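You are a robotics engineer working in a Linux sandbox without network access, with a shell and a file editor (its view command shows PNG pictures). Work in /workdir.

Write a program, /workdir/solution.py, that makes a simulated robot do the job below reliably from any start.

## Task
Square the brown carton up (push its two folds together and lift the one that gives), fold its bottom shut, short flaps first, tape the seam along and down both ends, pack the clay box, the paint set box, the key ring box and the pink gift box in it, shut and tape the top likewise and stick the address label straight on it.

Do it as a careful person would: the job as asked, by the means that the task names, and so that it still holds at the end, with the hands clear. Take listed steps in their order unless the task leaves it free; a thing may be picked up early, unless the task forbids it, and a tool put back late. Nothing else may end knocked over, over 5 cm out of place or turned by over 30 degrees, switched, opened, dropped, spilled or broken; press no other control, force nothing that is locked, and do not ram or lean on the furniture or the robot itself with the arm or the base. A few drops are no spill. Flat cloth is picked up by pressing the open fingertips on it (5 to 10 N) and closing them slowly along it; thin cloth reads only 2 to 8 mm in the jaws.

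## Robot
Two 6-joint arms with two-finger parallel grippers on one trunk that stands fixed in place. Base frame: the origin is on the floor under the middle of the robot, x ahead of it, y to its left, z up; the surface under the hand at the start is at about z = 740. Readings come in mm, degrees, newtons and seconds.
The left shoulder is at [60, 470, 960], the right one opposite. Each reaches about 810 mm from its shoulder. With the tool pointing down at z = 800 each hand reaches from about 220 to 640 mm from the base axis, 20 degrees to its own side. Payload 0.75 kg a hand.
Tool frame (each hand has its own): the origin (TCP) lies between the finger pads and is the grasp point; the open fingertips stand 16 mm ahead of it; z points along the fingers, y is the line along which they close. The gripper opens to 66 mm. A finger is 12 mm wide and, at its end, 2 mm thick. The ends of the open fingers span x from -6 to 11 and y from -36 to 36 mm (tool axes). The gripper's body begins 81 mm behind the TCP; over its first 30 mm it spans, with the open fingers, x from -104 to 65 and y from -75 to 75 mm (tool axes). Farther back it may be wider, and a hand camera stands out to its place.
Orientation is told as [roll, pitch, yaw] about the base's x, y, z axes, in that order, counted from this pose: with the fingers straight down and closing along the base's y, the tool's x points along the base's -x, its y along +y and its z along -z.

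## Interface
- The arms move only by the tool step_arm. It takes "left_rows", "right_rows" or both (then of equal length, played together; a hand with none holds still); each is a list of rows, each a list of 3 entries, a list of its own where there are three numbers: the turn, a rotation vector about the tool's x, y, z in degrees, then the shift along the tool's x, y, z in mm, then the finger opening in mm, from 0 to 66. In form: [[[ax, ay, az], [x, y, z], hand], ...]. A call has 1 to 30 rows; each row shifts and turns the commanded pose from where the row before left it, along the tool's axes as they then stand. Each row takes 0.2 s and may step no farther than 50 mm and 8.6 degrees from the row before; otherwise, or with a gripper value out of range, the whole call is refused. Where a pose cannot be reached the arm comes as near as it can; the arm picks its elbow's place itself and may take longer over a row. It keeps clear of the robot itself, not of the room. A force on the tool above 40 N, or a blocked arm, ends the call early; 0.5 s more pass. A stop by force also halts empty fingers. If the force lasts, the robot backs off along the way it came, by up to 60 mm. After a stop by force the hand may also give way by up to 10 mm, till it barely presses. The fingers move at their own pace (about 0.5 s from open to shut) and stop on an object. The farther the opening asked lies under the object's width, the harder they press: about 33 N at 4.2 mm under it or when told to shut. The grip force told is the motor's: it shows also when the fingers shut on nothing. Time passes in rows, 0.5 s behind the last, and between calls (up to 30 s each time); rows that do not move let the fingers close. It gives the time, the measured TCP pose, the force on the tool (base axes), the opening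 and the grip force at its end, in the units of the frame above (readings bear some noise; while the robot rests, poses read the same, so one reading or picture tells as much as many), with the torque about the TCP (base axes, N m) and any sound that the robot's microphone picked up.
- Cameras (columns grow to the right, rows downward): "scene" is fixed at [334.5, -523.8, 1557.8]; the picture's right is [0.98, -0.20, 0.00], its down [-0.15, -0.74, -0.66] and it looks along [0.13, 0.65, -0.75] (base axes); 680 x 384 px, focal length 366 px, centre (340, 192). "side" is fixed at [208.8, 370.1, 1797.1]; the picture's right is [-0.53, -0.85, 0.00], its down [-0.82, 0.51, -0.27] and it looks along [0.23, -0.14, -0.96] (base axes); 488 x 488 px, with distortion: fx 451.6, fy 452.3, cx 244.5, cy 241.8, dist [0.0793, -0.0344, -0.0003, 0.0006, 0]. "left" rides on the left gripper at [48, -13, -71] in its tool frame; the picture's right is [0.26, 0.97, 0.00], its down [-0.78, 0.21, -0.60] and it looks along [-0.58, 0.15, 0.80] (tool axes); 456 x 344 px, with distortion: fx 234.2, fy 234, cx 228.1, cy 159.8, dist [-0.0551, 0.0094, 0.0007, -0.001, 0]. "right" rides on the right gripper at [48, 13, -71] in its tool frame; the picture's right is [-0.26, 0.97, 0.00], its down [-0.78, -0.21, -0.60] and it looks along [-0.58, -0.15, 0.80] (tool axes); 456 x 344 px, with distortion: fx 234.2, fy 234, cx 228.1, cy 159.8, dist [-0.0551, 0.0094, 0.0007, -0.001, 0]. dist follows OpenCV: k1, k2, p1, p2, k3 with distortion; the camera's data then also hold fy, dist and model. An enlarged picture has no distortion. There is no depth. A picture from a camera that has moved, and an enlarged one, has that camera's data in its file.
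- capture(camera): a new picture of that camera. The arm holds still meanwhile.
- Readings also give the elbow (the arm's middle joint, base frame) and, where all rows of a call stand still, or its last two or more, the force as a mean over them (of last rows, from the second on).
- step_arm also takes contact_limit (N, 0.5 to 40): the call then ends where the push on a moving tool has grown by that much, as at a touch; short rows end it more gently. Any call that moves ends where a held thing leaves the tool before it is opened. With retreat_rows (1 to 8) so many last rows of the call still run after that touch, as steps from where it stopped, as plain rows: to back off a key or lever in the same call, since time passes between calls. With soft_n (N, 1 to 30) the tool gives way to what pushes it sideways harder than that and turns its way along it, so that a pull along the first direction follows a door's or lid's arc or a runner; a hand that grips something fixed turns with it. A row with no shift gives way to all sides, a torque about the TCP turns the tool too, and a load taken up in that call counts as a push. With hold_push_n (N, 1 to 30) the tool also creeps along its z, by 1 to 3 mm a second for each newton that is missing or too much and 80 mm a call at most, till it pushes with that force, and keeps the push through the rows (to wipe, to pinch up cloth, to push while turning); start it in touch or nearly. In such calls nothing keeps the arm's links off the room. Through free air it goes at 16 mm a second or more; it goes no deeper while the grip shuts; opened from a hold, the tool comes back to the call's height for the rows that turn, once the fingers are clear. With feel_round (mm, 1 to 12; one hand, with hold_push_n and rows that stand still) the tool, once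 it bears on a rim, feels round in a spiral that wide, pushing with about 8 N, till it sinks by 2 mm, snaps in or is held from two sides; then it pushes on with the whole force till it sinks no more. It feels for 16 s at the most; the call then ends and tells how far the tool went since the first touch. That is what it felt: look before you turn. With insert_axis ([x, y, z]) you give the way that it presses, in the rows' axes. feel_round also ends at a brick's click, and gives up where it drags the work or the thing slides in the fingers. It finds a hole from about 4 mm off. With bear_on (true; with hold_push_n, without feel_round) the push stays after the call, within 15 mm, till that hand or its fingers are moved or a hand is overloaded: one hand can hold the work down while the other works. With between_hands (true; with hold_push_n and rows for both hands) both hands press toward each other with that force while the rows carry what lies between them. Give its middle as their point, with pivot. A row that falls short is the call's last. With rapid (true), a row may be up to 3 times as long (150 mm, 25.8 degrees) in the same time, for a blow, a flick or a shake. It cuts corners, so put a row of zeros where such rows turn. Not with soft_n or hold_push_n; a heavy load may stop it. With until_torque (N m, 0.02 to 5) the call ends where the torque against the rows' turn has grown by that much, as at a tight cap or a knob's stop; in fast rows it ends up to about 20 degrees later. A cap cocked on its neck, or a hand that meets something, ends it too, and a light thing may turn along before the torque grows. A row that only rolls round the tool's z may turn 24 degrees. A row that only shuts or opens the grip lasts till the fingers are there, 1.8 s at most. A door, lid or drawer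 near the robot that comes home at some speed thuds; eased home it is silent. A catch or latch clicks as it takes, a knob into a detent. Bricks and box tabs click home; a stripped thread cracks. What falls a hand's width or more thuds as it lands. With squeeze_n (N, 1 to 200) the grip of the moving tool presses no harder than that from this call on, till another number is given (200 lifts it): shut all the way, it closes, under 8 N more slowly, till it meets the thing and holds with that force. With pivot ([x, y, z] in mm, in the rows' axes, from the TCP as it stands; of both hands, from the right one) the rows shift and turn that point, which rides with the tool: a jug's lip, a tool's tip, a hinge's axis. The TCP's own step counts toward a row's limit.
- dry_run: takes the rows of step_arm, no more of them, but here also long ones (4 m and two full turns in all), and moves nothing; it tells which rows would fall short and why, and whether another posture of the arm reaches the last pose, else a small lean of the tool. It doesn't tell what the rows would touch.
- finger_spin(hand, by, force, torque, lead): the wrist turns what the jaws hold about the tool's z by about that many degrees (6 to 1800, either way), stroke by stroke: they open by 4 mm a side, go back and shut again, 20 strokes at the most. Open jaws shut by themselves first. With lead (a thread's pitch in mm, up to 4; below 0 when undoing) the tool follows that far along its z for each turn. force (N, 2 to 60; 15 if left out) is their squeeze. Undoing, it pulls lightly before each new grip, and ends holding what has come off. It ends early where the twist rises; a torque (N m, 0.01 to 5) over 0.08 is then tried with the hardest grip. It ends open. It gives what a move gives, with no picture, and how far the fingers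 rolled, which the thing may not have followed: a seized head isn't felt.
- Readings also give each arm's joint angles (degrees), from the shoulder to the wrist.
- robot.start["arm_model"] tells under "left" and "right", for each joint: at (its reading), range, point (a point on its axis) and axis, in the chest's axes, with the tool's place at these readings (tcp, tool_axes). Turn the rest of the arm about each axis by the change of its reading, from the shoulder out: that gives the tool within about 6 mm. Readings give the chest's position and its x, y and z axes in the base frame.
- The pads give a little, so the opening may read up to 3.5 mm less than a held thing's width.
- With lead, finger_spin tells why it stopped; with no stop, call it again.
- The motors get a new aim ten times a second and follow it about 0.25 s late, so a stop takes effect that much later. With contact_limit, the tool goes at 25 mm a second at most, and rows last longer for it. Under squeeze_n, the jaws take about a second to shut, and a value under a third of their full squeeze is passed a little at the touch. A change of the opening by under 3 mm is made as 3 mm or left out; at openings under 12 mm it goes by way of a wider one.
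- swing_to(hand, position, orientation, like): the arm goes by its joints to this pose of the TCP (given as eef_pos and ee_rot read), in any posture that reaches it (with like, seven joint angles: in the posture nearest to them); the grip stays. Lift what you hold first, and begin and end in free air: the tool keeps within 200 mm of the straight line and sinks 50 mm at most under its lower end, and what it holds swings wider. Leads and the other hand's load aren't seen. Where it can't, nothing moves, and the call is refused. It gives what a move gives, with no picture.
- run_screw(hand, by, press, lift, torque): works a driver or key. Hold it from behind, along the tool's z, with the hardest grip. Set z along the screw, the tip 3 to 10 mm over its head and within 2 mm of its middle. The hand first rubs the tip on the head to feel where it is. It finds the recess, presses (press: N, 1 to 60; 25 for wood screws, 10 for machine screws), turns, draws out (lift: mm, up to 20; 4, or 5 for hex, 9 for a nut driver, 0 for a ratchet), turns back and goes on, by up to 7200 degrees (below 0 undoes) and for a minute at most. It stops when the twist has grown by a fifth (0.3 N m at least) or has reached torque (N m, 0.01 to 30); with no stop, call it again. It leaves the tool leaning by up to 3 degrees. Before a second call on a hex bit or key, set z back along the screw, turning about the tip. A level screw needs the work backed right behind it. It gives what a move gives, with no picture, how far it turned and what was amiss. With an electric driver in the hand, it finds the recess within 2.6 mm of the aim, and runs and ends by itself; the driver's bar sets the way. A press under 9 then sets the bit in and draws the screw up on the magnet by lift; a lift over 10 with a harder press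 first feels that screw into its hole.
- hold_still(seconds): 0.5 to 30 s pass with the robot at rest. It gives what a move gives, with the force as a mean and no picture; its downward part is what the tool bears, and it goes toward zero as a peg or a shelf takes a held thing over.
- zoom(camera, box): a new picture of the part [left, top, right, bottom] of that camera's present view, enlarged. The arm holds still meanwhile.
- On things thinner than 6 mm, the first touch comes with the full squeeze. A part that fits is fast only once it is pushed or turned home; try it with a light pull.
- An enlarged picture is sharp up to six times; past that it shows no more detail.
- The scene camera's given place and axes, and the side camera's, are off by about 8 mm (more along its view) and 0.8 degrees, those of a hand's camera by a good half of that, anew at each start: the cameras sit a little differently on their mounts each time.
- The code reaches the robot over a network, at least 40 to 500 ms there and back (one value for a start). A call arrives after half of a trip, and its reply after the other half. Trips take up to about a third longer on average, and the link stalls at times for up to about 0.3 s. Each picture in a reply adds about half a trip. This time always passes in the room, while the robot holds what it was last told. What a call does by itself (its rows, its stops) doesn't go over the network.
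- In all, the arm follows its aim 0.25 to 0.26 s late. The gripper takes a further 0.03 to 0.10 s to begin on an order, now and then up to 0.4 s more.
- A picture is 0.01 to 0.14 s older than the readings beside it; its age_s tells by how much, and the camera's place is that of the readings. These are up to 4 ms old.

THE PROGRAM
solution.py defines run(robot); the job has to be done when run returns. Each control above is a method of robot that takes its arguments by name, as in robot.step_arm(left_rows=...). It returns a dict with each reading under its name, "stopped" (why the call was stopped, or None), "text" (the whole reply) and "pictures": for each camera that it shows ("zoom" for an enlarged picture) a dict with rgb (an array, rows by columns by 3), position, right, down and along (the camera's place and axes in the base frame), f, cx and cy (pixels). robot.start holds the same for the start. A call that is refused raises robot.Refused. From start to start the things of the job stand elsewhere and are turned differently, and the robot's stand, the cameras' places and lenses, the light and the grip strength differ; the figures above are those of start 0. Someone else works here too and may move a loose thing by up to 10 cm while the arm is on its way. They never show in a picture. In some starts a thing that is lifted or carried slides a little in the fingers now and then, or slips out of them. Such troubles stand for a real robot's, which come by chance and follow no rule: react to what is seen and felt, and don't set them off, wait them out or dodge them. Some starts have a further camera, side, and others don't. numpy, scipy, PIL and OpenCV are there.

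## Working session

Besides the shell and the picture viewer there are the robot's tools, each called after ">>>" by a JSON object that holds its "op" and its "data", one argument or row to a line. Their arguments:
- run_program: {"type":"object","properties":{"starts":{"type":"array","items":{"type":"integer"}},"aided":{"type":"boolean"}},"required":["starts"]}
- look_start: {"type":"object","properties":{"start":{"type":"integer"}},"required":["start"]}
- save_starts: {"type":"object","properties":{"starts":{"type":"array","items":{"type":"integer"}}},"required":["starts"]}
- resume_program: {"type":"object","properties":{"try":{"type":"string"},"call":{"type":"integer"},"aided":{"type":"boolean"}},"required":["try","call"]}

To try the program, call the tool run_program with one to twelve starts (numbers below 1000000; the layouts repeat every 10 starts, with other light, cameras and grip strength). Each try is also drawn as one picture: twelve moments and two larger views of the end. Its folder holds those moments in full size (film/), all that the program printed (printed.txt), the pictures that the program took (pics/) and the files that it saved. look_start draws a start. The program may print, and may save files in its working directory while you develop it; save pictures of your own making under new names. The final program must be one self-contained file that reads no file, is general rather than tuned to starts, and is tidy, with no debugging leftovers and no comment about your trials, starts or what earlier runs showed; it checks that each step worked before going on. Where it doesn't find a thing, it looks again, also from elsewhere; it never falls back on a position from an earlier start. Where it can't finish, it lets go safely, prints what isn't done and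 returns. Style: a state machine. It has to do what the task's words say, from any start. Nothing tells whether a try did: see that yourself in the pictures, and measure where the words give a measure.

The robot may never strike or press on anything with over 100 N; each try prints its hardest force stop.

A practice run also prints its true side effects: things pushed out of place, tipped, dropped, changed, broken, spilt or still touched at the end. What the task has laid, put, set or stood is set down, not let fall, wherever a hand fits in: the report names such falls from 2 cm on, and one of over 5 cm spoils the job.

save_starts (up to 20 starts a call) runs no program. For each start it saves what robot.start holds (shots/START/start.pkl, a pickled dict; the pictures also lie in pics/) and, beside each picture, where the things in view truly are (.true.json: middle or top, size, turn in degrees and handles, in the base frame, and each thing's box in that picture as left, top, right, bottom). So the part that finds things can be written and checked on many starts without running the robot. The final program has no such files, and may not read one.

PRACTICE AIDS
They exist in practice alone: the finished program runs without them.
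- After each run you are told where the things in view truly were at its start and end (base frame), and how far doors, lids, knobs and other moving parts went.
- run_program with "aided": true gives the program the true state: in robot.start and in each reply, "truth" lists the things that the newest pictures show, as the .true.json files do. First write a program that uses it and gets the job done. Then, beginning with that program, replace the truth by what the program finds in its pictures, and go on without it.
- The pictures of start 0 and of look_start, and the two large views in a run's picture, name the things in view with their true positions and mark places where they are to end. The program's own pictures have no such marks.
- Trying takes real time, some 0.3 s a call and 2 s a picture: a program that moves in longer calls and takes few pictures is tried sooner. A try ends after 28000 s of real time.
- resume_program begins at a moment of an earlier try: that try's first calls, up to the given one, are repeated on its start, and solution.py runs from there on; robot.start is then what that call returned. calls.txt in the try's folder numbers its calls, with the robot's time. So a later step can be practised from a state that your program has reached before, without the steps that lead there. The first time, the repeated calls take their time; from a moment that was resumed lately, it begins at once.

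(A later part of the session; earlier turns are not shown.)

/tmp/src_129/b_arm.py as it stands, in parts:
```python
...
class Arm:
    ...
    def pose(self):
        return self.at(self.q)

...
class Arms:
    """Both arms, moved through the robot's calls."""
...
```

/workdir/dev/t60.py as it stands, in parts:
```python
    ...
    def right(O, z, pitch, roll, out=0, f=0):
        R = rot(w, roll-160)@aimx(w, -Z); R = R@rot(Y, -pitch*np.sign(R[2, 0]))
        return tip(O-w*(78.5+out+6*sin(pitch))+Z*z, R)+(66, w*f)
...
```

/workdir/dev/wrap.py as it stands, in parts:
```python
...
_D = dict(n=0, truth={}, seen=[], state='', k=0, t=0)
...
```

```bash
cd /workdir/dev; sed -n 14,256p src/g_job.py; sed -n 776,860p src/g_job.py
```

```text
def check(condition, complaint):
    if not condition:
        raise Trouble(complaint)


class Job(Rig):
    """Each state does one step, checks it and returns the next state."""

    def __init__(self, robot):
        super().__init__(robot)
        self.carton = None
        self.or_else = ()  # how the carton lies if it has not been stood up
        self.place = {}  # of the things: x, y, heading, height
        self.tries = 0  # how often the present step has failed
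        self.drags = 0  # how often in a row the flat carton has been dragged
        self.aside = 0  # how far from the middle of the folds the hands take the flat carton
        self.table_error = np.zeros(2)  # how much too high each hand takes the table to be
        self.front = None  # the table reaches at least this near to the robot
        self.home = None  # where the tape gun belongs
        self.grasp = None  # of the tape gun, while it is held
        self.snug = None  # the jaws' opening while the gun hangs straight
        self.taped = set()  # the carton's stances in which the gun has been over it
        self.label_error = None  # how far the label in the hand is shifted and turned
        self.resumption = None  # the state to go on with after a mishap
        self.unpacked = list(BOXES)
        self.colours_inside = dict.fromkeys(BOXES, 0)  # the area of each box's colour that shows inside the carton
        self.done = set()
        self.state = self.calibrate

    # ---- knowing where things are

    def expect(self, carton, *or_else):
        self.carton, self.or_else = carton, or_else
        self.obstacles[CARTON] = carton.block

    def note(self, name, x):
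        self.place[name] = x
        self.obstacles[name] = room_taken(name, x)

    def find(self, name, side, near, reach, views=(), distance=330):
        """Find a thing in the views given; look again from other sides until it is plain to see."""
        views = list(views)
        for bearing, slope in ((180, 85), (200, 55), (140, 60), (250, 65), (100, 70), (None, None)):
            if views:
                result = locate(views, name, near, reach)
                enough = np.interp(len(views), (2, 6), (.6, .45))
                if result.share > enough and result.count > 45 and result.doubt[:2].max() < 2:
                    return self.note(name, result.x)
                if result.share > .4:
                    near = result.x
            if slope:
                views += self.look(side, vec(*near[:2], KINDS[name].height), bearing * -MIRROR[side], slope, distance)
        raise Trouble(f'the {name} is not to be seen')

    def see_carton(self, *others, sides=SIDES):
        """Measure the carton, which is as expected or like one of the others, though perhaps shifted."""
        guesses, views = (self.carton, *others, *self.or_else), []
        middle = self.carton.block.centre + Z * self.carton.block.half[2] / 2
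        for bearing, slope, enough in ((125, 62, .53), (170, 50, .47), (85, 50, .42)):
            for side in sides:
                views += self.look(side, middle, bearing * -MIRROR[side], slope, 390)
            views += self.close_ups(middle, 520)
            results = {stance: locate_carton(views, [guess for guess in guesses if guess.stance == stance])
                       for stance in {guess.stance for guess in guesses}}
            stance = max(results, key=lambda stance: results[stance].share + .05 * (stance == self.carton.stance))
            result = results[stance]
            if result.share > enough and result.doubt[:2].max() < 2:
                self.expect(Carton(stance, *result.x))
                return self.carton
        raise Trouble('the carton is not to be seen')

    # ---- getting ready

    def calibrate(self):
        """Learn the errors of the arms and the cameras from many views of the flat carton."""
        self.obstacles = {'things': Block((500, 0, TABLE + 40), (500, 1300, 90))}
        self.park(*SIDES)
        views = [self.picture(name) for name in self.fixed]
        ahead = (SHOULDER[LEFT] + SHOULDER[RIGHT]) / 2 + vec(370, 100, 0)
        x = search(views, lying_carton, [vec(*ahead[:2], a, 2) for a in range(60, 121, 6)], kraft, 160, 13)
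        x = fit(views, lying_carton, x, (30, 30, 8, .01), kraft, (20, 12, 8, 6)).x
        middle = Carton(LYING, *x).block.centre
        views = self.close_ups(middle, 520)
        for side in SIDES:
            m = -MIRROR[side]
            for bearing, slope, spin in SIGHTS:
                try:
                    self.go(side, self.viewpoint(side, middle + Y * 15 * m, bearing * m, slope, spin * m, 400))
                except Unreachable:
                    continue
                views.append(self.picture(side))
            self.park(side)
        result = self.fit_errors(views, x)
        check(result.share > .75, 'the pictures of the flat carton do not agree')
        self.expect(Carton(LYING, *result.x[:3], 2))
        return self.survey

    def survey(self):
        """Find the boxes, their board, the label and the tape gun."""
        for side, names, y in ((LEFT, BOXES + (BOARD,), 420), (RIGHT, (LABEL, GUN), -340)):
            middle = vec(self.carton.centre[0] + 20, y, TABLE + 30)
            views = []
            for along, bearing in ((-70, 180), (70, 180), (0, 230)):
                views += self.look(side, middle + Y * along, bearing * -MIRROR[side], 85 - abs(bearing - 180) / 2, 370)
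            for name in names:
                self.find(name, side, middle - X * 60 * (name == GUN), 190, views)
            self.park(side)
        del self.obstacles['things']
        self.front = max(self.place[GUN][0] - 101, self.carton.centre[0] - 130)
        self.home = self.place[GUN]
        return self.slide

    # ---- squaring up

    def elbow_room(self, pairs):
        blocks = [block for name, block in self.obstacles.items() if name not in (CARTON, GUN)]
        return min(clearance(pose, blocks) for pair in pairs for pose in pair)

    def opened_place(self, aside):
        """Where the carton is to lie once it is open."""
        x, y = max(395, self.front + 90), self.place[LABEL][1]
        places = [Carton(LYING, x, y + dy, 90, 2) for dy in range(270, 229, -8)]
        return max(places, key=lambda place: min(14, self.elbow_room(chisels(place, a, aside) for a in (60, 100))))

    def room_to_open(self, flat, goal, aside):
        """How far the card and both hands stay from all else if the carton is squared up from this place."""
        rim = flat.block.centre + lattice(-flat.block.half, flat.block.half, 25) @ flat.block.R.T
        return min([self.elbow_room(opening_path(flat, goal, aside, (2, 20, 35)) + [chisels(flat, 2, aside, 7)])]
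                   + [block.distance(rim, 2).min() + 2 for block in self.blocks(but=(CARTON, GUN))[1:]])

    def slide(self):
        """Drag the flat carton to where both hands have room at its folds."""
        flat = self.see_carton(*[self.carton.folded(skew=skew) for skew in (2, 25, 50, 75)])
        if flat.skew > 56:
            return self.stand_up
        opened = {aside: self.opened_place(aside) for aside in (0, -15, -30)}

        def room(place, aside):
            return self.room_to_open(place, opened[aside], aside)

        self.aside = max(opened, key=lambda aside: min(room(flat, aside), 10) + aside / 30)
        if room(flat, self.aside) > 5 or flat.skew > 18 or self.drags == 3:
            return self.square
        places = [(Carton(LYING, x, flat.centre[1] + dy, turn, 2), aside) for aside in (0, -30) for turn in (82, 90, 98)
                  for x in np.arange(max(345, self.front + 30), flat.centre[0] + 15, 12) for dy in range(-36, 37, 9)]
        goal, aside = max(places, key=lambda place: min(room(*place), 16)
                          - norm((place[0].numbers - flat.numbers)[:3] * (1, 1, 2)) / 60)
        if room(goal, aside) < room(flat, self.aside) + 3:
            return self.square
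        for side, pose in zip(SIDES, pressers(flat, 0, 60)):
            self.go(side, pose)
        self.move_both(pressers(flat, 0, 8), pressers(flat, 10), step=8)
        self.move_both(pressers(flat.toward(goal, .1), 10, 0, flat), pressers(goal, 10, 0, flat), step=5, turn=1)
        self.move_both(pressers(goal, 0, 3), pressers(goal, 0, 60), step=12)
        self.expect(goal)
        self.drags += 1
        return self.slide

    def chisel_edges(self):
        return np.array([self.arm[side].point(edge) for side, edge in zip(SIDES, CHISEL_EDGES)])

    def part_walls(self):
        """Start the flat carton opening. Its walls part only if the fingertips bear at the height of the hinges."""
        flat, aside = self.carton, self.aside

        def span():
            return norm(np.subtract(*self.chisel_edges()))

        def let_go(complaint):
            self.move_both(chisels(flat, 2, aside, 2, lifts, 0), chisels(flat, 2, aside, 7, lifts + 60, 0), step=8)
            raise Trouble(complaint)

        self.move_both(chisels(flat, 2, aside, 7, (8, 2), 0), step=12)
        self.move_both(chisels(flat, 2, aside, 7, (-4, -12), 0), step=2.5)
        self.table_error = self.chisel_edges()[:, 2] - TABLE - (1.9, .5)
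        lifts = self.table_error + (0, (-.4, -1.6, .8)[self.tries % 3])
        self.move_both(chisels(flat, 2, aside, 7, lifts + (2, 3), 0), chisels(flat, 2, aside, 6, lifts, 0), step=3)
        self.settle(*SIDES, within=1)
        self.move_both(chisels(flat, 2, aside, -2.5, lifts, 0), chisels(flat, 2, aside, -2.5, lifts, .3), step=2)
        if span() < LENGTH + WIDTH - 7:
            let_go('a fingertip has missed its fold')
        effort = min(1.4, 1.2 + self.tries / 10)
        self.move_both(chisels(flat, 2, aside, 0, lifts, effort))
        closed = span()
        self.move_both(*[chisels(flat, angle, aside, 0, lifts, np.interp(angle, (10, 21), (effort, 1)))
                         for angle in (2.5, 3, 3.5, *range(4, 22))])
        if closed < LENGTH + WIDTH - 12 or not 3 < closed - span() < 16:
            self.move_both(*[chisels(flat, angle, aside, 0, lifts, .3 + angle / 60) for angle in range(20, 1, -2)])
            let_go('the walls did not part')

    def square(self):
        """Push the folds together, lift the one that gives, and bend the walls past square so that they stay open."""
        flat, goal, aside = self.carton, self.opened_place(self.aside), self.aside
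        first, self.drags = flat.skew if flat.skew > 7 else 2, 0
        for side, pose in zip(SIDES, chisels(flat, first, aside, 7, (60, 60), 0)):
            self.go(side, pose)
        if first == 2:
            self.part_walls()
        else:
            lifts = self.table_error + (0, first / 20)
            self.move_both(chisels(flat, first, aside, 7, lifts, 0), step=8)
            self.settle(*SIDES)
            self.move_both(chisels(flat, first, aside, -2, lifts, .3), step=2)
        self.move_both(*opening_path(flat, goal, aside, np.arange(max(first, 20) + 2, 102, 2.5), self.table_error))
        self.shift(LEFT, goal.t * 12 + Z * 12, goal.t * 30 + Z * 60, goal.t * 70 + Z * 70, step=12)
        self.move(RIGHT, *[chisels(goal, angle, aside)[1] for angle in (*range(104, 133, 4), *range(128, 99, -4))])
        self.move(RIGHT, *[chisels(goal, angle, aside, 2, (0, -3), 0)[1] for angle in range(96, 71, -3)], step=4)
        self.shift(RIGHT, Z * 50 - goal.t * 40)
        self.expect(goal.folded(skew=74))
        return self.slide

    def stand_up(self):
        """Pinch the top wall by its bottom flap and tip the tube on end, bottom up."""
        lying = self.carton
        goal = Carton(UPTURNED, max(385, self.front + 60), 32, 108, lying.skew)
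        start = lying.point(70 - WIDTH * cos(lying.skew), -47, TABLE + CARD + WIDTH * sin(lying.skew) + CARD / 2)
        end = goal.point(70 - WIDTH / 2 * cos(goal.skew), WIDTH / 2 * sin(goal.skew) + CARD / 2, goal.short_hinge - 1)

        def hand(point, pitch, jaw, carton=lying):
            return placed(point, axes_zx(carton.w * cos(pitch) - Z * sin(pitch), carton.t), jaw)

        self.park(RIGHT)
        self.go(LEFT, hand(start - lying.w * 110 + Z * 60, 18, 44))
        way = (95, 18), (22, 15), (0, 7)
        self.move(LEFT, *[hand(start - lying.w * back, pitch, 44) for back, pitch in way], step=12)
        self.grip(LEFT, 0)
        check(1 < self.left.opening < 8, 'the wall is not between the fingers')
        self.expect(goal, lying, lying.folded(skew=35))
        path = []
        for share in np.linspace(0, 1, 18):
            pitch = 7 + 83 * share
            point = (start + (end - start) * share) * (1, 1, 0) + Z * (TABLE + 14 + 172 * sin(pitch) + 150 * cos(pitch))
            path.append(hand(point, pitch, 0, lying.toward(goal, share)))
        self.move(LEFT, *path, step=12, turn=4)
        self.move(LEFT, hand(end, 90, 0, goal), step=4)
        self.grip(LEFT, 24)
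        self.move(LEFT, hand(end + Z * 40, 90, 24, goal),
                  placed(end + Z * 100 + goal.t * 20, axes_zx(leaning(goal.t, 20), goal.t)), step=10)
        return self.true_up

    def true_up(self):
    # ---- after a mishap

    def withdraw(self, side):
        """Open a hand that carries nothing, and draw it back until it has room."""
        arm = self.arm[side]
        self.grip(side, min(66, arm.opening + 20))
        for way in [Z * 10] + [Z * 8 - arm.aim.R[:, 2] * 30] * 4 + [Z * 30] * 4:
            if self.space(side, arm.jaw).room(arm.posture)[0] > 15:
                return
            if arm.postures(arm.aim.shifted(way), np.sign(arm.posture[4])):
                self.shift(side, way, step=8)

    def recover(self):
        """Get the hands clear, and go back to a state that begins with a look."""
        for side, name in ((RIGHT, GUN), (LEFT, self.unpacked and self.unpacked[0])):
            arm = self.arm[side]
            if arm.has_dropped:
                self.note(name, vec(*arm.pose.p[:2], *self.place[name][2:]))
                arm.load, arm.held, arm.spot, self.grasp = NO_LOAD, EMPTY, TIP, None
        if len(self.left.held):
            self.shift(LEFT, Z * max(0, 985 - self.left.aim.p[2]), step=10)
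            return self.put_box
        if self.grasp:
            if self.right.posture[4] < 0:
                s = (self.right.point(self.right.spot) - self.carton.centre) @ self.carton.t
                if s < -115:
                    self.rear_gun()
                self.shift(RIGHT, self.carton.t * 15 * (s > 110), Z * max(0, 45 - self.roller_height()), step=5)
            self.withdraw(LEFT)
            self.park(LEFT)
            return self.return_gun
        for side in (RIGHT, LEFT):
            self.withdraw(side)
        self.park(*SIDES)
        return self.resumption

    def let_go(self):
        """Set down what is still held, and leave the hands clear."""
        for side, arm in self.arm.items():
            with suppress(Trouble):
                if len(arm.held):
                    self.shift(side, Z * (TABLE + 20 - arm.aim.p[2]), step=5, contact_limit=12)
            with suppress(Trouble):
                self.withdraw(side)

    def run(self):
        """Go from state to state. After a mishap, recover and go back; give up on a step that keeps failing."""
        back_to = {self.square: self.slide, self.stand_up: self.true_up, self.crease: self.true_up,
                   self.flip: self.spread, self.take_box: self.inspect_box, self.put_box: self.inspect_box,
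                   self.see_label: self.fetch_label, self.lay_label: self.press_label}
        back_to.update(dict.fromkeys((self.realign, self.fetch_gun, self.tape_first_end, self.tape_seam,
                                      self.tape_last_end, self.return_gun, self.inspect_tape), self.shut))
        visits, failures = Counter(), Counter()
        while self.state:
            state, step = self.state, (self.state, len(self.done), len(self.unpacked))
            visits[step] += 1
            self.tries = failures[step]
            if self.tries > 6 or visits[step] > 20:
                self.let_go()
                break
            try:
                self.state = state()
            except Trouble as trouble:
                print(f'{state.__name__}: {trouble}')
                failures[step] += 1
                if state != self.recover:
                    self.resumption = back_to.get(state, state)
                self.state = self.recover
        undone = [goal for goal in GOALS if goal not in self.done]
        print('Not done: ' + '; '.join(undone) if undone else 'All done.')
```

```bash
cd /workdir/dev; cat mk.sh; cat /tmp/x_sq.py; cat wrap.py | head -80; cat /tmp/verify.py
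```

```text
#!/bin/bash
cd /workdir/dev; cat src/*.py "$@" > ../solution.py
MAXFAIL=0
STOP='stand_up'
def _tr(s,tag):
    s.picture('scene'); print(tag,_truth()[:60],'r e',(s.right.pose.p-s.right.aim.p).round(1))
def square(self):
    flat, goal, aside = self.carton, self.opened_place(self.aside), self.aside
    first, self.drags = 2, 0
    for side, pose in zip(SIDES, chisels(flat, first, aside, 7, (60, 60), 0)):
        self.go(side, pose)
    self.part_walls()
    self.move_both(*opening_path(flat, goal, aside, np.arange(max(first, 20) + 2, 102, 2.5), self.table_error))
    print('l e',(self.left.pose.p-self.left.aim.p).round(1)); _tr(self,'opened')
    self.shift(LEFT, goal.t * 12 + Z * 12, goal.t * 30 + Z * 60, goal.t * 70 + Z * 70, step=12)
    _tr(self,'left gone')
    self.close_ups(goal.block.centre+Z*60, 520)
    for part in (range(104,117,4),range(120,133,4),range(128,115,-4),range(112,99,-4)):
        self.move(RIGHT, *[chisels(goal, angle, aside)[1] for angle in part]); _tr(self,str(part))
    raise _Halt
Job.square=square


# ---- development wrapper ----
import pickle, os, sys, glob, time, traceback, io
np.set_printoptions(precision=1, suppress=True, linewidth=220)
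class _U(pickle.Unpickler):
    def find_class(s, m, n): return globals()[n] if m == '_sol' else super().find_class(m, n)
import types
_m = types.ModuleType('_sol'); sys.modules['_sol'] = _m
for _k, _v in list(globals().items()):
    if isinstance(_v, (type, types.FunctionType)) and getattr(_v, '__module__', None) == globals().get('__name__', 'builtins') or _k in ('Pose', 'Fit', 'Edges'):
        _v.__module__ = '_sol'; setattr(_m, _k, _v)
_D = dict(n=0, truth={}, seen=[], state='', k=0, t=0)
_log = open('log.txt', 'a')
def log(*a): print(_D['n'], *a, file=_log, flush=True)
_call = Arms.call
def _dev_call(s, name, **kw):
    _D['n'] += 1
    try: r = _call(s, name, **kw)
    except Trouble as e:
        log('!!', name, type(e).__name__, e, [(a.side[0], a.pose.p) for a in s.arm.values()]); _notes(s.reply); raise
    if 'time_s' in r: _D['t'] = r['time_s']; _notes(r)
    if r.get('pictures'):
        _D['pic'] = list(r['pictures'].values())[0]; _D['seen'] = r.get('truth', [])
        for t in _D['seen']: _D['truth'][t['name']] = t
    return r
def _notes(r):
    for ln in r['text'].split('\n'):
        if not ln.startswith(('left_', 'right_', 'time_s', 'chest', 'stops so far', 'head pan', 'right joints', 'left joints')) and ln != r['stopped']: log('  NOTE', ln[:200])
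Arms.call = _dev_call
_prepared = Rig.prepared
def _dev_prepared(s, view):
    v = _prepared(s, view); v.n = _D['n']
    if "pic" in _D and "DRY" not in os.environ:
        p = dict(_D['pic']); p['rgb'] = cv2.imencode('.png', p['rgb'])[1]
        with open('views.pkl', 'ab') as f:
            pickle.dump(dict(n=_D['n'], state=_D['state'], camera=v.camera, pic=p, pose=tuple(v.pose[:2]), blind=cv2.imencode('.png', v.blind)[1], truth=_D['seen'],
                             reply={k: x for k, x in s.reply.items() if k not in ('pictures', 'truth', 'text', 'arm_model')}, tool={h: tuple(a.pose[:2]) for h, a in s.arm.items()}), f)
    return v
Rig.prepared = _dev_prepared
def rep(rig, tag, *hs):
    for h in hs or SIDES:
        a = rig.arm[h]; log(tag, h[0], 'p', a.pose.p, 'err', a.pose.p-a.aim.p, 'F', rig.reply[h+'_force'], 'o', a.opening, 'q', a.q.round())
import sys,glob,cv2,numpy as np,json,os
run=sys.argv[1]; starts=sys.argv[2].split(',')
def crop(f,pt,size,out=250,down=None):
    j=json.load(open(f[:-3]+'json')); im=cv2.imread(f)
    R=np.array([j['right'],j['down'],j['along']]); p=np.array(j['position'])
    K=np.array([[j['f'],0,j['cx']],[0,j.get('fy',j['f']),j['cy']],[0,0,1]])
    z=np.array(pt)-p; d=np.linalg.norm(z); z/=d
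    dn=np.array([0,0,-1.]) if down is None else np.array(down,float)
    x=np.cross(dn,z); x/=np.linalg.norm(x); y=np.cross(z,x)
    K2=np.array([[out*d/size,0,out/2],[0,out*d/size,out/2],[0,0,1]])
    m=cv2.initUndistortRectifyMap(K,np.array(j.get('dist',[0]*5),float),np.array([x,y,z])@R.T,K2,(out,out),cv2.CV_32FC1)
    im=cv2.remap(im,*m,cv2.INTER_CUBIC); g=150/max(40,np.percentile(im,75)); im=(im*min(2,max(1,g))).clip(0,255).astype(np.uint8)
    cv2.putText(im,os.path.basename(f)[:-4],(3,out-5),0,.4,(0,255,255),1); return im
rows=[]
for st in starts:
    d=f'/workdir/runs/{run}_start{st}'
    F=sorted(glob.glob(d+'/pics/*.png'),key=lambda f:int(os.path.basename(f).split('_')[0]))
    k=[os.path.basename(f).split('_')[1][0] for f in F]; s=''.join(k)
    J=[json.load(open(f[:-3]+'json')) for f in F]
    def aim(i,z):
        p=np.array(J[i]['position']); a=np.array(J[i]['along']); a=a*np.cos(.227)-np.array(J[i]['down'])*np.sin(.227); return p+a*(z-p[2])/a[2], (z-p[2])/a[2]
    # end views: a left then a right picture after zooms, both about 270 mm from the carton's top
    ends={0:None,1:None}
    for i in range(20,len(F)-1):
        if s[i-1:i+2]=='zlr':
            for e,z in ((0,910),(1,835)):
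                if all(abs(J[n]['position'][2]-z-191)<30 for n in (i,i+1)): ends[e]=i
    ims=[]
    for e,z in ((0,910),(1,835)):
        i=ends[e]
        for n in (i,i+1):
            pt=aim(n,z)[0]; p=np.array(J[n]['position']); h=(pt-p)*(1,1,0); h/=np.linalg.norm(h)
            ims.append(crop(F[n],pt+h*25,300))
    # last packing view: the last lone left picture before the top is taped
    lone=[i for i in range(ends[0],ends[1]) if s[i-2:i+2] in('lzll','zzll') and abs(J[i]['position'][2]-1215)<30]
    i=lone[-1]; ims.append(crop(F[i],aim(i,871)[0]-(0,0,60),330))
    i=len(s)-1-s[::-1].index('l'); ims.append(crop(F[i],(415,-33+35*(int(st)%10==5),845),290,down=(.63,.78,0)))
    cv2.putText(ims[0],st,(5,22),0,.7,(0,255,255),2); rows.append(np.hstack(ims))
cv2.imwrite('/workdir/pics/m.png',np.vstack(rows))
```

```bash
cd /workdir/runs; ls | tail -40; ls 131_start88; sed -n 88,98p 131_start88/calls.txt | cut -c1-400; cat 133_start88/printed.txt 2>/dev/null | cut -c1-300; cat /workdir/dev/wrap2.py | head -80
```

```text
127_start97
127_start98
128_start90
128_start91
128_start92
128_start93
128_start95
128_start96
129_start150
129_start151
129_start152
129_start153
129_start154
129_start155
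129_start156
129_start157
129_start158
129_start159
129_start160
129_start163
130_start1059
130_start2170
130_start271
130_start3284
130_start382
130_start4397
130_start493
130_start504
130_start615
130_start726
130_start837
130_start948
131_start108
131_start4397
131_start88
131_start948
131_start95
131_start96
132_start88
133_start88
calls.txt
ck_114_recover_196.8.pkl
ck_118_slide_210.0.pkl
ck_136_recover_230.0.pkl
ck_140_slide_243.1.pkl
ck_158_recover_263.1.pkl
ck_162_slide_277.8.pkl
ck_180_recover_297.4.pkl
ck_184_slide_310.6.pkl
ck_202_recover_330.6.pkl
ck_206_slide_344.0.pkl
ck_224_recover_363.9.pkl
ck_46_survey_82.6.pkl
ck_62_slide_109.9.pkl
ck_73_slide_129.0.pkl
ck_79_square_133.2.pkl
ck_96_slide_177.7.pkl
film
film.png
log.txt
pics
printed.txt
solution.py
start.pkl
views.pkl
88 150.0 s step_arm
89 151.6 s step_arm
90 156.3 s step_arm
91 163.0 s step_arm
92 164.0 s step_arm
93 168.0 s step_arm
94 171.8 s step_arm
95 176.4 s step_arm
96 177.7 s step_arm
97 179.9 s step_arm
98 180.0 s capture
168.0 [368.4, 236.8, 910.4] [354.9, -70.5, 912.4] [0.2, 0.4, 2.8] 
right_elbow: [179.1, -369.0, 1222.9]
left joints allow a turn about the tool's z of: [150.0, -190.0]
chest position: [-0.1, 0.1, 960.0]
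chest axes: [[1.0, 0.0, 0.0], [0.0, 1.0, 0.0], [0.0, 0.0, 1.0]]
brown carton right wall [388.0, -52.0, 809.0] None None 62.3

# ---- development driver ----
def _cart(c): return np.round(c.numbers, 1)
def _truth(*names):
    out = []
    for t in _D['seen']:
        n = t['name']
        if n == 'brown carton': out.append(f"C{t['centre']} y{t['yaw']} t{t['tilt']}")
        elif n.startswith('brown carton') and t.get('now'): out.append(''.join(w[0] for w in n.replace('back', 'Back').split()[2:])+'=%d' % t['now'])
        elif any(k in n for k in names) and 'centre' in t: out.append(f"{n[:9]}{t['centre']} y{t.get('yaw')} t{t.get('tilt')}")
    return ' '.join(out)
_fit = fit
def fit(views, model, x, *a, **k):
    r = _fit(views, model, x, *a, **k); log('   fit', len(views), r.x[:8], 'doubt', r.doubt[:4], 'share %.2f' % r.share, r.count); return r
_see = Job.see_carton
def _dev_see(s, *a, **k):
    try: return _see(s, *a, **k)
    finally: log('   truth', _truth())
Job.see_carton = _dev_see
_note = Job.note
def _dev_note(s, name, x):
    t = _D['truth'].get({GUN: 'red tape gun', BOARD: 'order ware board'}.get(name, name), {}); log('   note', name, x, t.get('centre'), t.get('yaw')); return _note(s, name, x)
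Job.note = _dev_note
_part = Job.part_walls
def _dev_part(s):
    try: _part(s)
    finally: log('   table_error', s.table_error)
Job.part_walls = _dev_part
_play = Arms.play
SLOW = {}
def _dev_play(s, paths, **k):
    n = SLOW.get(_D['state']); f = sys._getframe(1)
    if n and f.f_code.co_name != 'go_posture' and not k:
        count = max(map(len, paths.values()))
        for i in range(0, count, n):
            _dev_play1(s, {h: p[min(i, len(p)-1):i+n] for h, p in paths.items()})
            for cam in s.fixed: s.picture(cam) if cam == 'scene' else None
            log('      ', _truth()); s.close_ups(s.carton.block.centre+Z*80, 420)
    else: _dev_play1(s, paths, **k)
def _dev_play1(s, paths, **k):
    try: return _play(s, paths, **k)
    finally:
        f = sys._getframe(1); names = []
        while f and f.f_code.co_name not in (_D['state'], 'part_walls', 'press_wall', 'fold_long_flaps'): names.append(f.f_code.co_name); f = f.f_back
        if 'go_posture' not in names:
            log('  L%d' % (f.f_lineno if f else 0), *['%s e%s o%.1f F%s q%s' % (h[0], (s.arm[h].pose.p-s.arm[h].aim.p), s.arm[h].opening, np.round(s.reply[h+'_force']).astype(int), s.arm[h].q[[2, 4]].round().astype(int)) for h in paths])
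Arms.play = _dev_play

STATES = 'calibrate survey slide square stand_up true_up crease realign shut fetch_gun tape_first_end tape_seam tape_last_end return_gun inspect_tape flip spread take_box put_box inspect_box fetch_label see_label lay_label press_label recover'.split()
_gaps = Job.tape_gaps
def _dev_gaps(s):
    g = _gaps(s); log('   gaps', g); return g
Job.tape_gaps = _dev_gaps
def _save(job, state):
    d = {k: (('M', v.__name__) if isinstance(v, types.MethodType) else v) for k, v in job.__dict__.items() if k not in ('robot', 'reply', 'fixed')}
    pickle.dump((d, state, {k: v for k, v in _D.items() if k != 'pic'}), open('ck_%d_%s_%.1f.pkl' % (_D['n'], state, _D['t']), 'wb'))
def _begin(robot):
    if robot.start.get('time_s', 0) > 0:
        job = Job.__new__(Job); job.robot = robot; job.reply = robot.start; job.__dict__.update({k: v for k, v in Job(type('R', (), dict(start=pickle.load(open(glob.glob('/workdir/runs/*/start.pkl')[0], 'rb'))))).__dict__.items() if k not in ('robot', 'reply')})
        fs = [f for f in sorted(glob.glob('/workdir/runs/*/ck_*_*.pkl'), key=os.path.getmtime) if abs(float(f.split('_')[-1][:-4])-robot.start['time_s']) < 4]
        def _miss(f):
            try: a = pickle.load(open(f, 'rb'))[0]['arm']
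            except Exception: return 1e9
            return sum(np.abs(a[h].reading-np.delete(robot.start[h+'_joint angles'], 2)).sum() for h in SIDES)+abs(float(f.split('_')[-1][:-4])-robot.start['time_s'])*.3
        fs = sorted(fs, key=lambda f: -_miss(f))
        d, state, D = pickle.load(open(fs[-1], 'rb')); _D.update(D); log('resumed', fs[-1])
        job.__dict__.update({k: getattr(job, v[1]) if isinstance(v, tuple) and len(v) == 2 and isinstance(v[0], str) and v[0] == 'M' else v for k, v in d.items()})
        if 'fixed' not in d: job.fixed = {n: View(n, p) for n, p in pickle.load(open(_D['start'], 'rb'))['pictures'].items() if n not in SIDES}
        else: _D['start'] = sorted(glob.glob('/workdir/runs/*_' + os.path.dirname(fs[-1]).split('_')[-1] + '/start.pkl'))[-1]
        if 'packed' in d: job.unpacked = [b for b in BOXES if b not in d['packed']]
        job.state = getattr(job, {'pack': 'take_box'}.get(state, state)); return job
    job = Job(robot); pickle.dump(dict(robot.start), open('start.pkl', 'wb')); _D['start'] = os.path.abspath('start.pkl')
    return job
class _Halt(Exception): pass
def _hook(name):
    f = getattr(Job, name)
    def g(s):
        _D['state'] = name; log('STATE', name, 't', _D['t'], 'tries', s.tries)
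        if _D['n']: _save(s, name)
        if name == STOP or (name, s.carton and s.carton.stance) == STOP or _D.get('fails', 0) > MAXFAIL: raise _Halt
```

```bash
cd /workdir/dev; grep -n "def chisels" -A42 src/f_hands.py; grep -n "def opening_path" -A14 src/f_hands.py; grep -n "def locate_carton" -A25 src/d_see.py
```

```text
21:def chisels(carton, angle, aside, off=0., lifts=(0., 0.), effort=1.):
22-    """The left fingers, shut, at the fold on the table; one right finger in the notch of the fold that rises."""
23-    def by_angle(angles, values):
24-        return np.interp(angle, angles, values)
25-
26-    square = rot(Z, carton.heading - 90)
27-    along = carton.t * by_angle((20, 35, 60, 90, 104, 115), (17, 9, 6, 2.5, 2, 0)) * effort
28-    down = Z * by_angle((15, 35, 60, 90, 130), (0, 3, 9, 14, 12)) * effort
29-    notch = carton.point(-LENGTH / 2 - WIDTH * cos(angle) - 1.5 * sin(angle) - off, aside,
30-                         TABLE + CARD + WIDTH * sin(angle) + lifts[1])
31-    return (placed(carton.point(LENGTH / 2 + off, aside, TABLE + by_angle((20, 30, 60), (2.5, 5.5, 9.5)) + lifts[0]),
32-                   square @ rot(X, -by_angle((65, 100), (28, 41))) @ DOWN, 0, -along, spot=CHISEL_EDGES[0]),
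33-            placed(notch, square @ rot(X, by_angle((8, 45, 90), (15, 40, 45))) @ DOWN, 66, along - down,
34-                   spot=CHISEL_EDGES[1]))
35-
36-
37-def opening_path(flat, goal, aside, angles, lifts=(0., 0.)):
38-    """The chisels at each angle, while the carton is taken from where it lay to the goal."""
39-    start = max(34, flat.skew)
40-    return [chisels(flat.toward(goal, ramp(angle, start, start + 38)), angle, aside, 0, lifts) for angle in angles]
41-
42-
43-def on_flap(hinge, out, angle, radius, off):
44-    """A point `off` outside a flap that is folded inward by the angle; `out` is its wall's outward direction."""
45-    return hinge + out * (off * cos(angle) - radius * sin(angle)) + Z * (radius * cos(angle) + off * sin(angle))
46-
47-
48-def end_holders(carton, skew, jaw):
49-    """Both hands round the short flaps, their tips on the end walls, which they turn to the skew."""
50-    R = rot(Z, skew - 90) @ axes_zx(leaning(-carton.w, 13), -carton.w)
51-    return [placed(carton.point(end * (LENGTH + CARD) / 2, 0, carton.short_hinge - 6), R, jaw) for end in (1, -1)]
52-
53-
54-def straddlers(carton, inside, depth, jaw=66):
55-    """Both hands astride the end walls, their middles `inside` them and their tips `depth` under the hinges."""
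56-    R = axes_zx(leaning(-carton.w, 13 if carton.flaps[3] > -30 else 20), -carton.w)
57-    return [placed(carton.point(end * (LENGTH / 2 - inside), 18, carton.short_hinge - depth), R, jaw)
58-            for end in (1, -1)]
59-
60-
61-def folder(carton, side, angle, radius=50, off=0, push=0):
62-    """A hand's shut fingertips on a long flap: the left ones on the back flap, the right ones on the front flap."""
63-    out, lean = carton.w * -MIRROR[side], np.interp(angle, (0, 90), (29, 42))
37:def opening_path(flat, goal, aside, angles, lifts=(0., 0.)):
38-    """The chisels at each angle, while the carton is taken from where it lay to the goal."""
39-    start = max(34, flat.skew)
40-    return [chisels(flat.toward(goal, ramp(angle, start, start + 38)), angle, aside, 0, lifts) for angle in angles]
41-
42-
43-def on_flap(hinge, out, angle, radius, off):
44-    """A point `off` outside a flap that is folded inward by the angle; `out` is its wall's outward direction."""
45-    return hinge + out * (off * cos(angle) - radius * sin(angle)) + Z * (radius * cos(angle) + off * sin(angle))
46-
47-
48-def end_holders(carton, skew, jaw):
49-    """Both hands round the short flaps, their tips on the end walls, which they turn to the skew."""
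50-    R = rot(Z, skew - 90) @ axes_zx(leaning(-carton.w, 13), -carton.w)
51-    return [placed(carton.point(end * (LENGTH + CARD) / 2, 0, carton.short_hinge - 6), R, jaw) for end in (1, -1)]
371:def locate_carton(views, guesses):
372-    """Find the carton near the first of several guesses, or near the best of the others. All have the same stance."""
373-    stance = guesses[0].stance
374-    spread = (15, 15, 8, 10, .1, .1, .1, .1) if stance == LYING else (15, 15, 8, 8, 20, 20, 20, 20)
375-
376-    def model(x):
377-        return Carton(stance, *x).shape
378-
379-    def fitted(some):
380-        starts = [guess.numbers + np.eye(8)[2] * turn for guess in some for turn in (0, -8, 8, -18, 18)]
381-        return fit(views, model, search(views, model, starts, kraft, 130, 9), spread, kraft, (16, 12, 8, 5, 3, 3))
382-
383-    results = [fitted(some) for some in (guesses[:1], guesses[1:]) if some]
384-    return max(results, key=lambda result: result.share + .04 * (result is results[0]))
385-
386-
387-def room_taken(name, x):
388-    """The block that a thing takes up; the label's includes its feeder."""
389-    whole = {LABEL: [solid((-57, -60, 0), (86, 60, 1))], GUN: [solid((-101, -46, 0), (206, 80, 29))]}
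390-    return bounds(posed(whole.get(name, KINDS[name].shape), vec(x[0], x[1], x[3]), rot(Z, x[2])), x[2])
391-
392-
```

```bash
cd /workdir/dev; cat > /tmp/x_g.py <<'E'
MAXFAIL=3
STOP='stand_up'
_shift=Arms.shift
def _dshift(s, side, *a, **k):
    if _D['state']=='square' and side==LEFT:
        print('before e',(s.right.pose.p-s.right.aim.p).round(1),'F',s.reply['right_force'],'z',s.right.pose.p[2].round(1))
    r=_shift(s, side, *a, **k)
    if _D['state']=='square' and side==LEFT:
        print('after  e',(s.right.pose.p-s.right.aim.p).round(1),'F',s.reply['right_force'],'z',s.right.pose.p[2].round(1))
    return r
Arms.shift=_dshift
E
./mk.sh wrap.py wrap2.py /tmp/x_g.py; grep -n "def shift" -A6 src/*.py; sed -n 80,120p wrap2.py; grep -A22 "STATE square" ../runs/131_start88/log.txt | tail -9 | cut -c1-200
```

```text
src/a_geo.py:80:    def shifted(self, by):
src/a_geo.py-81-        return self._replace(p=self.p + by)
src/a_geo.py-82-
src/a_geo.py-83-    def having(self, **changes):
src/a_geo.py-84-        return self._replace(**changes)
src/a_geo.py-85-
src/a_geo.py-86-
--
src/b_arm.py:179:    def shift(self, side, *shifts, **options):
src/b_arm.py-180-        """Move on by each shift in turn, without pushing."""
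src/b_arm.py-181-        aim = self.arm[side].aim.having(push=ZERO)
src/b_arm.py-182-        self.move(side, *[aim.shifted(total) for total in np.cumsum(shifts, 0)], **options)
src/b_arm.py-183-
src/b_arm.py-184-    def grip(self, side, jaw, **options):
src/b_arm.py-185-        self.play({side: [self.arm[side].aim.having(jaw=jaw)] * 3}, **options)
        if name == STOP or (name, s.carton and s.carton.stance) == STOP or _D.get('fails', 0) > MAXFAIL: raise _Halt
        try: return f(s)
        except Exception as e:
            log('FAILED', name, repr(e), traceback.format_exc().split('\n')[-8:] if not isinstance(e, Trouble) else ''); _D['fails'] = _D.get('fails', 0)+1
            raise
    g.__name__ = name; setattr(Job, name, g)
import re
for _n in STATES: _hook(_n)
MAXFAIL = 3
def run(robot):
    job = _begin(robot); _D['fails'] = 0
    try: job.run()
    except _Halt: pass
    except Exception as e: print('CRASH', repr(e)[:200]); log(traceback.format_exc())
    try:
        for cam in job.fixed: job.picture(cam); log('END', _truth('box', 'label', 'gun'))
        if job.carton: job.close_ups(job.carton.block.centre, 520)
    except Exception as e: log(repr(e))
    print('ended in', _D['state'])
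STOP = None
def _true_grasp(s):
    t = _D['truth'].get('red tape gun')
    if not t or 'DRY' in os.environ: return None
    hand = s.right.pose; v = hand.R.T@(vec(*t['centre'])-vec(*t['handles'][0]))
    sl = math.degrees(math.atan2(v[0], v[2])); give = math.degrees(math.atan2(-v[1], math.hypot(v[0], v[2])))-10.25
    G = Grasp(sl, 0, 0, give).gun.R; nip = G.T@(NIP-(hand.R.T@(vec(*t['centre'])-hand.p)-G@vec(48.5, 17, 0)))
    return vec(sl, nip[0], nip[2], give, nip[1])
_see_grasp = Job.see_grasp
def _dev_see_grasp(s, *a, **k):
    _see_grasp(s, *a, **k); s.picture(RIGHT); t = _true_grasp(s); log('   grasp', np.array(s.grasp), 'true', t, 'o', s.right.opening, 'grip', s.reply['right_grip_force'])
    if TRUE_GRASP and t is not None: s.hold_gun(Grasp(*t[:3]))
Job.see_grasp = _dev_see_grasp
TRUE_GRASP = TRUE_ROLLER = False
_roll = Job.roll
def _dev_roll(s, *a, **k):
    _roll(s, *a, **k); c = s.carton; r = s.right.point(s.right.spot)-c.centre
    rip = 'RIP'*s.heard('rip'); tr = ''; reply = s.reply
    if TRUE_ROLLER and 'DRY' not in os.environ and (norm(s.right.aim.push) > 3 or len(a) > 2):
        s.picture('scene'); t = _true_grasp(s); G = Grasp(*t[:4]); p = s.right.point(G.point(ROLLER)+G.gun.R@(-Y*t[4]))-c.centre
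        T = _D['truth']; a_, b_ = (vec(*T['brown carton %s wall' % k]['centre'])-c.centre for k in ('left', 'right'))
        seam = np.interp(p@c.t, (b_@c.t, a_@c.t), (b_@c.w, a_@c.w)); seen = {t['name'] for t in _D['seen']}
95   L1431 r e[-0.6  0.7 -0.2] o66.0 F[ 8  5 -4] q[114  44]
96   L1432 r e[-2.   0.3  0.8] o66.0 F[ 3  2 -5] q[114  52]
96 STATE slide t 177.7 tries 0
102    fit 4 [416.  130.3  82.8  71.    0.    0.    0.    0. ] doubt [0.2 0.5 0.2 0.3] share 0.32 188
102    fit 4 [420.3 163.4  82.7  43.1   0.    0.    0.    0. ] doubt [0.6 2.3 0.1 0.3] share 0.40 257
108    fit 8 [416.4 132.8  82.8  70.1   0.    0.    0.    0. ] doubt [0.2 0.4 0.1 0.2] share 0.25 288
108    fit 8 [416.4 132.8  82.8  70.1   0.    0.    0.    0. ] doubt [0.2 0.4 0.1 0.2] share 0.25 288
114    fit 12 [416.3 132.6  82.8  74.3   0.    0.    0.    0. ] doubt [0.2 0.4 0.1 0.2] share 0.22 392
114    fit 12 [416.4 132.8  82.7  70.1   0.    0.    0.    0. ] doubt [0.2 0.4 0.1 0.2] share 0.22 386
```

>>> {"op": "run_program", "data": {
  "starts": [88,90,91,92,93,94,95,96,97,99],
  "aided": true
}}

```text
start 88: the program ran to its end; ended at 185 s after 106 calls; force stops 0; side effects: none; picture: runs/134_start88/film.png
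truly, at the start (base frame, mm): brown carton middle [380.0, 100.0, 742.0], turned -90.0 degrees; clay box middle [383.0, 292.0, 765.0], turned 176.0 degrees; brown carton inside top [335.0, 100.0, 818.0], turned -90.0 degrees; paint set box middle [392.0, 372.0, 763.0], turned 169.0 degrees; key ring box middle [402.0, 451.0, 761.0], turned 179.0 degrees; pink gift box middle [412.0, 531.0, 767.0], turned 166.0 degrees; address label middle [419.0, -250.0, 815.0], turned -90.0 degrees; order ware board middle [402.0, 411.0, 744.0], turned 173.0 degrees; brown carton back bottom flap middle [291.0, -50.0, 751.0], turned to 0.0 degrees (shut 90.0, open 0.0); brown carton back wall middle [380.0, -50.0, 751.0], turned to 178.0 degrees (shut 90.0, open 0.0); brown carton front bottom flap middle [291.0, 100.0, 742.0], turned to 0.0 degrees (shut 90.0, open 0.0); brown carton left bottom flap middle [295.0, 135.0, 748.0], turned to 0.0 degrees (shut 90.0, open 0.0); brown carton left wall middle [380.0, 135.0, 748.0], turned to 2.0 degrees (shut 90.0, open 0.0); brown carton back top flap middle [469.0, -50.0, 751.0], turned to 0.0 degrees (shut 90.0, open 0.0); brown carton front top flap middle [469.0, 100.0, 742.0], turned to 0.0 degrees (shut 90.0, open 0.0); brown carton left top flap middle [465.0, 135.0, 748.0], turned to 0.0 degrees (shut 90.0, open 0.0)
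truly, at the end (base frame, mm): brown carton middle [384.0, -14.0, 742.0], turned -91.0 degrees; clay box middle [383.0, 292.0, 765.0], turned 176.0 degrees; paint set box middle [392.0, 372.0, 763.0], turned 169.0 degrees; key ring box middle [402.0, 451.0, 761.0], turned 179.0 degrees; pink gift box middle [412.0, 531.0, 767.0], turned 166.0 degrees; address label middle [419.0, -250.0, 815.0], turned -90.0 degrees; brown carton back bottom flap middle [294.0, -61.0, 887.0], turned to 0.0 degrees (shut 90.0, open 0.0); brown carton back wall middle [383.0, -63.0, 887.0], turned to 108.9 degrees (shut 90.0, open 0.0); brown carton back top flap middle [471.0, -64.0, 887.0], turned to 0.0 degrees (shut 90.0, open 0.0); brown carton left bottom flap middle [300.0, 75.0, 815.0], turned to 0.0 degrees (shut 90.0, open 0.0); brown carton right bottom flap middle [296.0, -149.0, 814.0], turned to -0.0 degrees (shut 90.0, open 0.0); brown carton left wall middle [385.0, 73.0, 815.0], turned to 71.1 degrees (shut 90.0, open 0.0); brown carton right wall middle [381.0, -150.0, 814.0], turned to 71.1 degrees (shut 90.0, open 0.0); brown carton right top flap middle [466.0, -152.0, 814.0], turned to -0.0 degrees (shut 90.0, open 0.0); brown carton left top flap middle [470.0, 72.0, 815.0], turned to 0.0 degrees (shut 90.0, open 0.0); label feeder middle [445.0, -250.0, 777.0], turned -90.0 degrees
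truly, parts that move: brown carton back bottom flap turns from 90 (shut) to 0 (open) degrees: 0 at the start, 0 to 0 on the way, 0 at the end; brown carton back wall turns from 90 (shut) to 0 (open) degrees: 178 at the start, 73.2 to 178 on the way, 108.9 at the end; brown carton front bottom flap turns from 90 (shut) to 0 (open) degrees: 0 at the start, 0 to 1.1 on the way, 1.1 at the end; brown carton left bottom flap turns from 90 (shut) to 0 (open) degrees: 0 at the start, 0 to 0 on the way, 0 at the end; brown carton left wall turns from 90 (shut) to 0 (open) degrees: 2 at the start, 2 to 106.8 on the way, 71.1 at the end; brown carton back top flap turns from 90 (shut) to 0 (open) degrees: 0 at the start, 0 to 0 on the way, 0 at the end; brown carton front top flap turns from 90 (shut) to 0 (open) degrees: 0 at the start, 0 to 0.1 on the way, 0.1 at the end; brown carton left top flap turns from 90 (shut) to 0 (open) degrees: 0 at the start, 0 to 0 on the way, 0 at the end
before e [ 3.6 -6.1  2.1] F [-8.9, -15.1, 19.7] z 925.6
after  e [1.3 1.6 2. ] F [-0.7, -1.7, 13.1] z 925.5
ended in stand_up

start 90: the program ran to its end; ended at 349 s after 176 calls; force stops 0; side effects: none; picture: runs/134_start90/film.png
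truly, at the start (base frame, mm): brown carton middle [430.0, 100.0, 742.0], turned -90.0 degrees; clay box middle [523.0, 544.0, 765.0], turned 8.0 degrees; brown carton inside top [385.0, 100.0, 818.0], turned -90.0 degrees; paint set box middle [530.0, 464.0, 763.0], turned 1.0 degrees; key ring box middle [538.0, 384.0, 761.0], turned 11.0 degrees; pink gift box middle [546.0, 305.0, 767.0], turned -2.0 degrees; address label middle [469.0, -250.0, 815.0], turned -90.0 degrees; brown carton back bottom flap middle [341.0, -50.0, 751.0], turned to 0.0 degrees (shut 90.0, open 0.0); brown carton front bottom flap middle [341.0, 100.0, 742.0], turned to 0.0 degrees (shut 90.0, open 0.0); brown carton left bottom flap middle [345.0, 135.0, 748.0], turned to 0.0 degrees (shut 90.0, open 0.0); brown carton back wall middle [430.0, -50.0, 751.0], turned to 178.0 degrees (shut 90.0, open 0.0); brown carton left wall middle [430.0, 135.0, 748.0], turned to 2.0 degrees (shut 90.0, open 0.0); brown carton back top flap middle [519.0, -50.0, 751.0], turned to 0.0 degrees (shut 90.0, open 0.0); brown carton front top flap middle [519.0, 100.0, 742.0], turned to 0.0 degrees (shut 90.0, open 0.0); brown carton left top flap middle [515.0, 135.0, 748.0], turned to 0.0 degrees (shut 90.0, open 0.0); order ware board middle [529.0, 424.0, 744.0], turned 5.0 degrees
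truly, at the end (base frame, mm): brown carton middle [388.0, 0.0, 742.0], turned -90.0 degrees; clay box middle [523.0, 544.0, 765.0], turned 8.0 degrees; paint set box middle [530.0, 464.0, 763.0], turned 1.0 degrees; key ring box middle [538.0, 384.0, 761.0], turned 11.0 degrees; pink gift box middle [546.0, 305.0, 767.0], turned -2.0 degrees; address label middle [469.0, -250.0, 815.0], turned -90.0 degrees; brown carton back bottom flap middle [299.0, -53.0, 886.0], turned to 0.0 degrees (shut 90.0, open 0.0); brown carton back wall middle [388.0, -53.0, 886.0], turned to 110.5 degrees (shut 90.0, open 0.0); brown carton back top flap middle [477.0, -52.0, 886.0], turned to 0.0 degrees (shut 90.0, open 0.0); brown carton left bottom flap middle [303.0, 85.0, 815.0], turned to 0.0 degrees (shut 90.0, open 0.0); brown carton right bottom flap middle [304.0, -139.0, 813.0], turned to 0.1 degrees (shut 90.0, open 0.0); brown carton left wall middle [388.0, 85.0, 815.0], turned to 69.5 degrees (shut 90.0, open 0.0); brown carton right wall middle [389.0, -138.0, 813.0], turned to 69.5 degrees (shut 90.0, open 0.0); brown carton left top flap middle [473.0, 85.0, 815.0], turned to 0.0 degrees (shut 90.0, open 0.0); brown carton right top flap middle [474.0, -138.0, 813.0], turned to 0.0 degrees (shut 90.0, open 0.0); brown carton front bottom flap middle [299.0, -1.0, 742.0], turned to 1.1 degrees (shut 90.0, open 0.0)
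truly, parts that move: brown carton back bottom flap turns from 90 (shut) to 0 (open) degrees: 0 at the start, 0 to 0 on the way, 0 at the end; brown carton front bottom flap turns from 90 (shut) to 0 (open) degrees: 0 at the start, 0 to 1.1 on the way, 1.1 at the end; brown carton left bottom flap turns from 90 (shut) to 0 (open) degrees: 0 at the start, 0 to 0 on the way, 0 at the end; brown carton back wall turns from 90 (shut) to 0 (open) degrees: 178 at the start, 71.4 to 178 on the way, 110.5 at the end; brown carton left wall turns from 90 (shut) to 0 (open) degrees: 2 at the start, 2 to 108.6 on the way, 69.5 at the end; brown carton back top flap turns from 90 (shut) to 0 (open) degrees: 0 at the start, 0 to 0 on the way, 0 at the end; brown carton front top flap turns from 90 (shut) to 0 (open) degrees: 0 at the start, 0 to 0.1 on the way, 0.1 at the end; brown carton left top flap turns from 90 (shut) to 0 (open) degrees: 0 at the start, 0 to 0 on the way, 0 at the end
square: the walls did not part
square: the walls did not part
before e [ 9.  -5.3  2.3] F [-7.0, -14.7, 17.0] z 927.1
after  e [5.1 2.9 0.7] F [0.6, -1.5, 11.5] z 925.5
ended in stand_up

start 91: the program ran to its end; ended at 190 s after 106 calls; force stops 0; side effects: none; picture: runs/134_start91/film.png
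truly, at the start (base frame, mm): brown carton middle [430.0, 100.0, 742.0], turned -90.0 degrees; clay box middle [463.0, 557.0, 765.0], turned -4.0 degrees; brown carton inside top [385.0, 100.0, 818.0], turned -90.0 degrees; paint set box middle [453.0, 478.0, 763.0], turned -11.0 degrees; key ring box middle [443.0, 399.0, 761.0], turned -1.0 degrees; pink gift box middle [433.0, 319.0, 767.0], turned -14.0 degrees; address label middle [469.0, -250.0, 815.0], turned -90.0 degrees; brown carton back bottom flap middle [341.0, -50.0, 751.0], turned to 0.0 degrees (shut 90.0, open 0.0); brown carton front bottom flap middle [341.0, 100.0, 742.0], turned to 0.0 degrees (shut 90.0, open 0.0); brown carton left bottom flap middle [345.0, 135.0, 748.0], turned to 0.0 degrees (shut 90.0, open 0.0); brown carton back wall middle [430.0, -50.0, 751.0], turned to 178.0 degrees (shut 90.0, open 0.0); brown carton left wall middle [430.0, 135.0, 748.0], turned to 2.0 degrees (shut 90.0, open 0.0); brown carton back top flap middle [519.0, -50.0, 751.0], turned to 0.0 degrees (shut 90.0, open 0.0); brown carton front top flap middle [519.0, 100.0, 742.0], turned to 0.0 degrees (shut 90.0, open 0.0); brown carton left top flap middle [515.0, 135.0, 748.0], turned to 0.0 degrees (shut 90.0, open 0.0); order ware board middle [443.0, 439.0, 744.0], turned -7.0 degrees
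truly, at the end (base frame, mm): brown carton middle [388.0, 3.0, 742.0], turned -90.0 degrees; clay box middle [463.0, 557.0, 765.0], turned -4.0 degrees; paint set box middle [453.0, 478.0, 763.0], turned -11.0 degrees; key ring box middle [443.0, 399.0, 761.0], turned -1.0 degrees; pink gift box middle [433.0, 319.0, 767.0], turned -14.0 degrees; address label middle [469.0, -250.0, 815.0], turned -90.0 degrees; brown carton back bottom flap middle [299.0, -45.0, 887.0], turned to 0.0 degrees (shut 90.0, open 0.0); brown carton back wall middle [388.0, -45.0, 887.0], turned to 108.9 degrees (shut 90.0, open 0.0); brown carton back top flap middle [476.0, -46.0, 887.0], turned to 0.0 degrees (shut 90.0, open 0.0); brown carton left bottom flap middle [304.0, 91.0, 815.0], turned to 0.0 degrees (shut 90.0, open 0.0); brown carton right bottom flap middle [302.0, -132.0, 814.0], turned to 0.0 degrees (shut 90.0, open 0.0); brown carton right wall middle [387.0, -133.0, 814.0], turned to 71.1 degrees (shut 90.0, open 0.0); brown carton left wall middle [389.0, 91.0, 815.0], turned to 71.1 degrees (shut 90.0, open 0.0); brown carton right top flap middle [472.0, -134.0, 814.0], turned to 0.0 degrees (shut 90.0, open 0.0); brown carton left top flap middle [474.0, 90.0, 815.0], turned to 0.0 degrees (shut 90.0, open 0.0); brown carton front bottom flap middle [299.0, 4.0, 742.0], turned to 1.0 degrees (shut 90.0, open 0.0)
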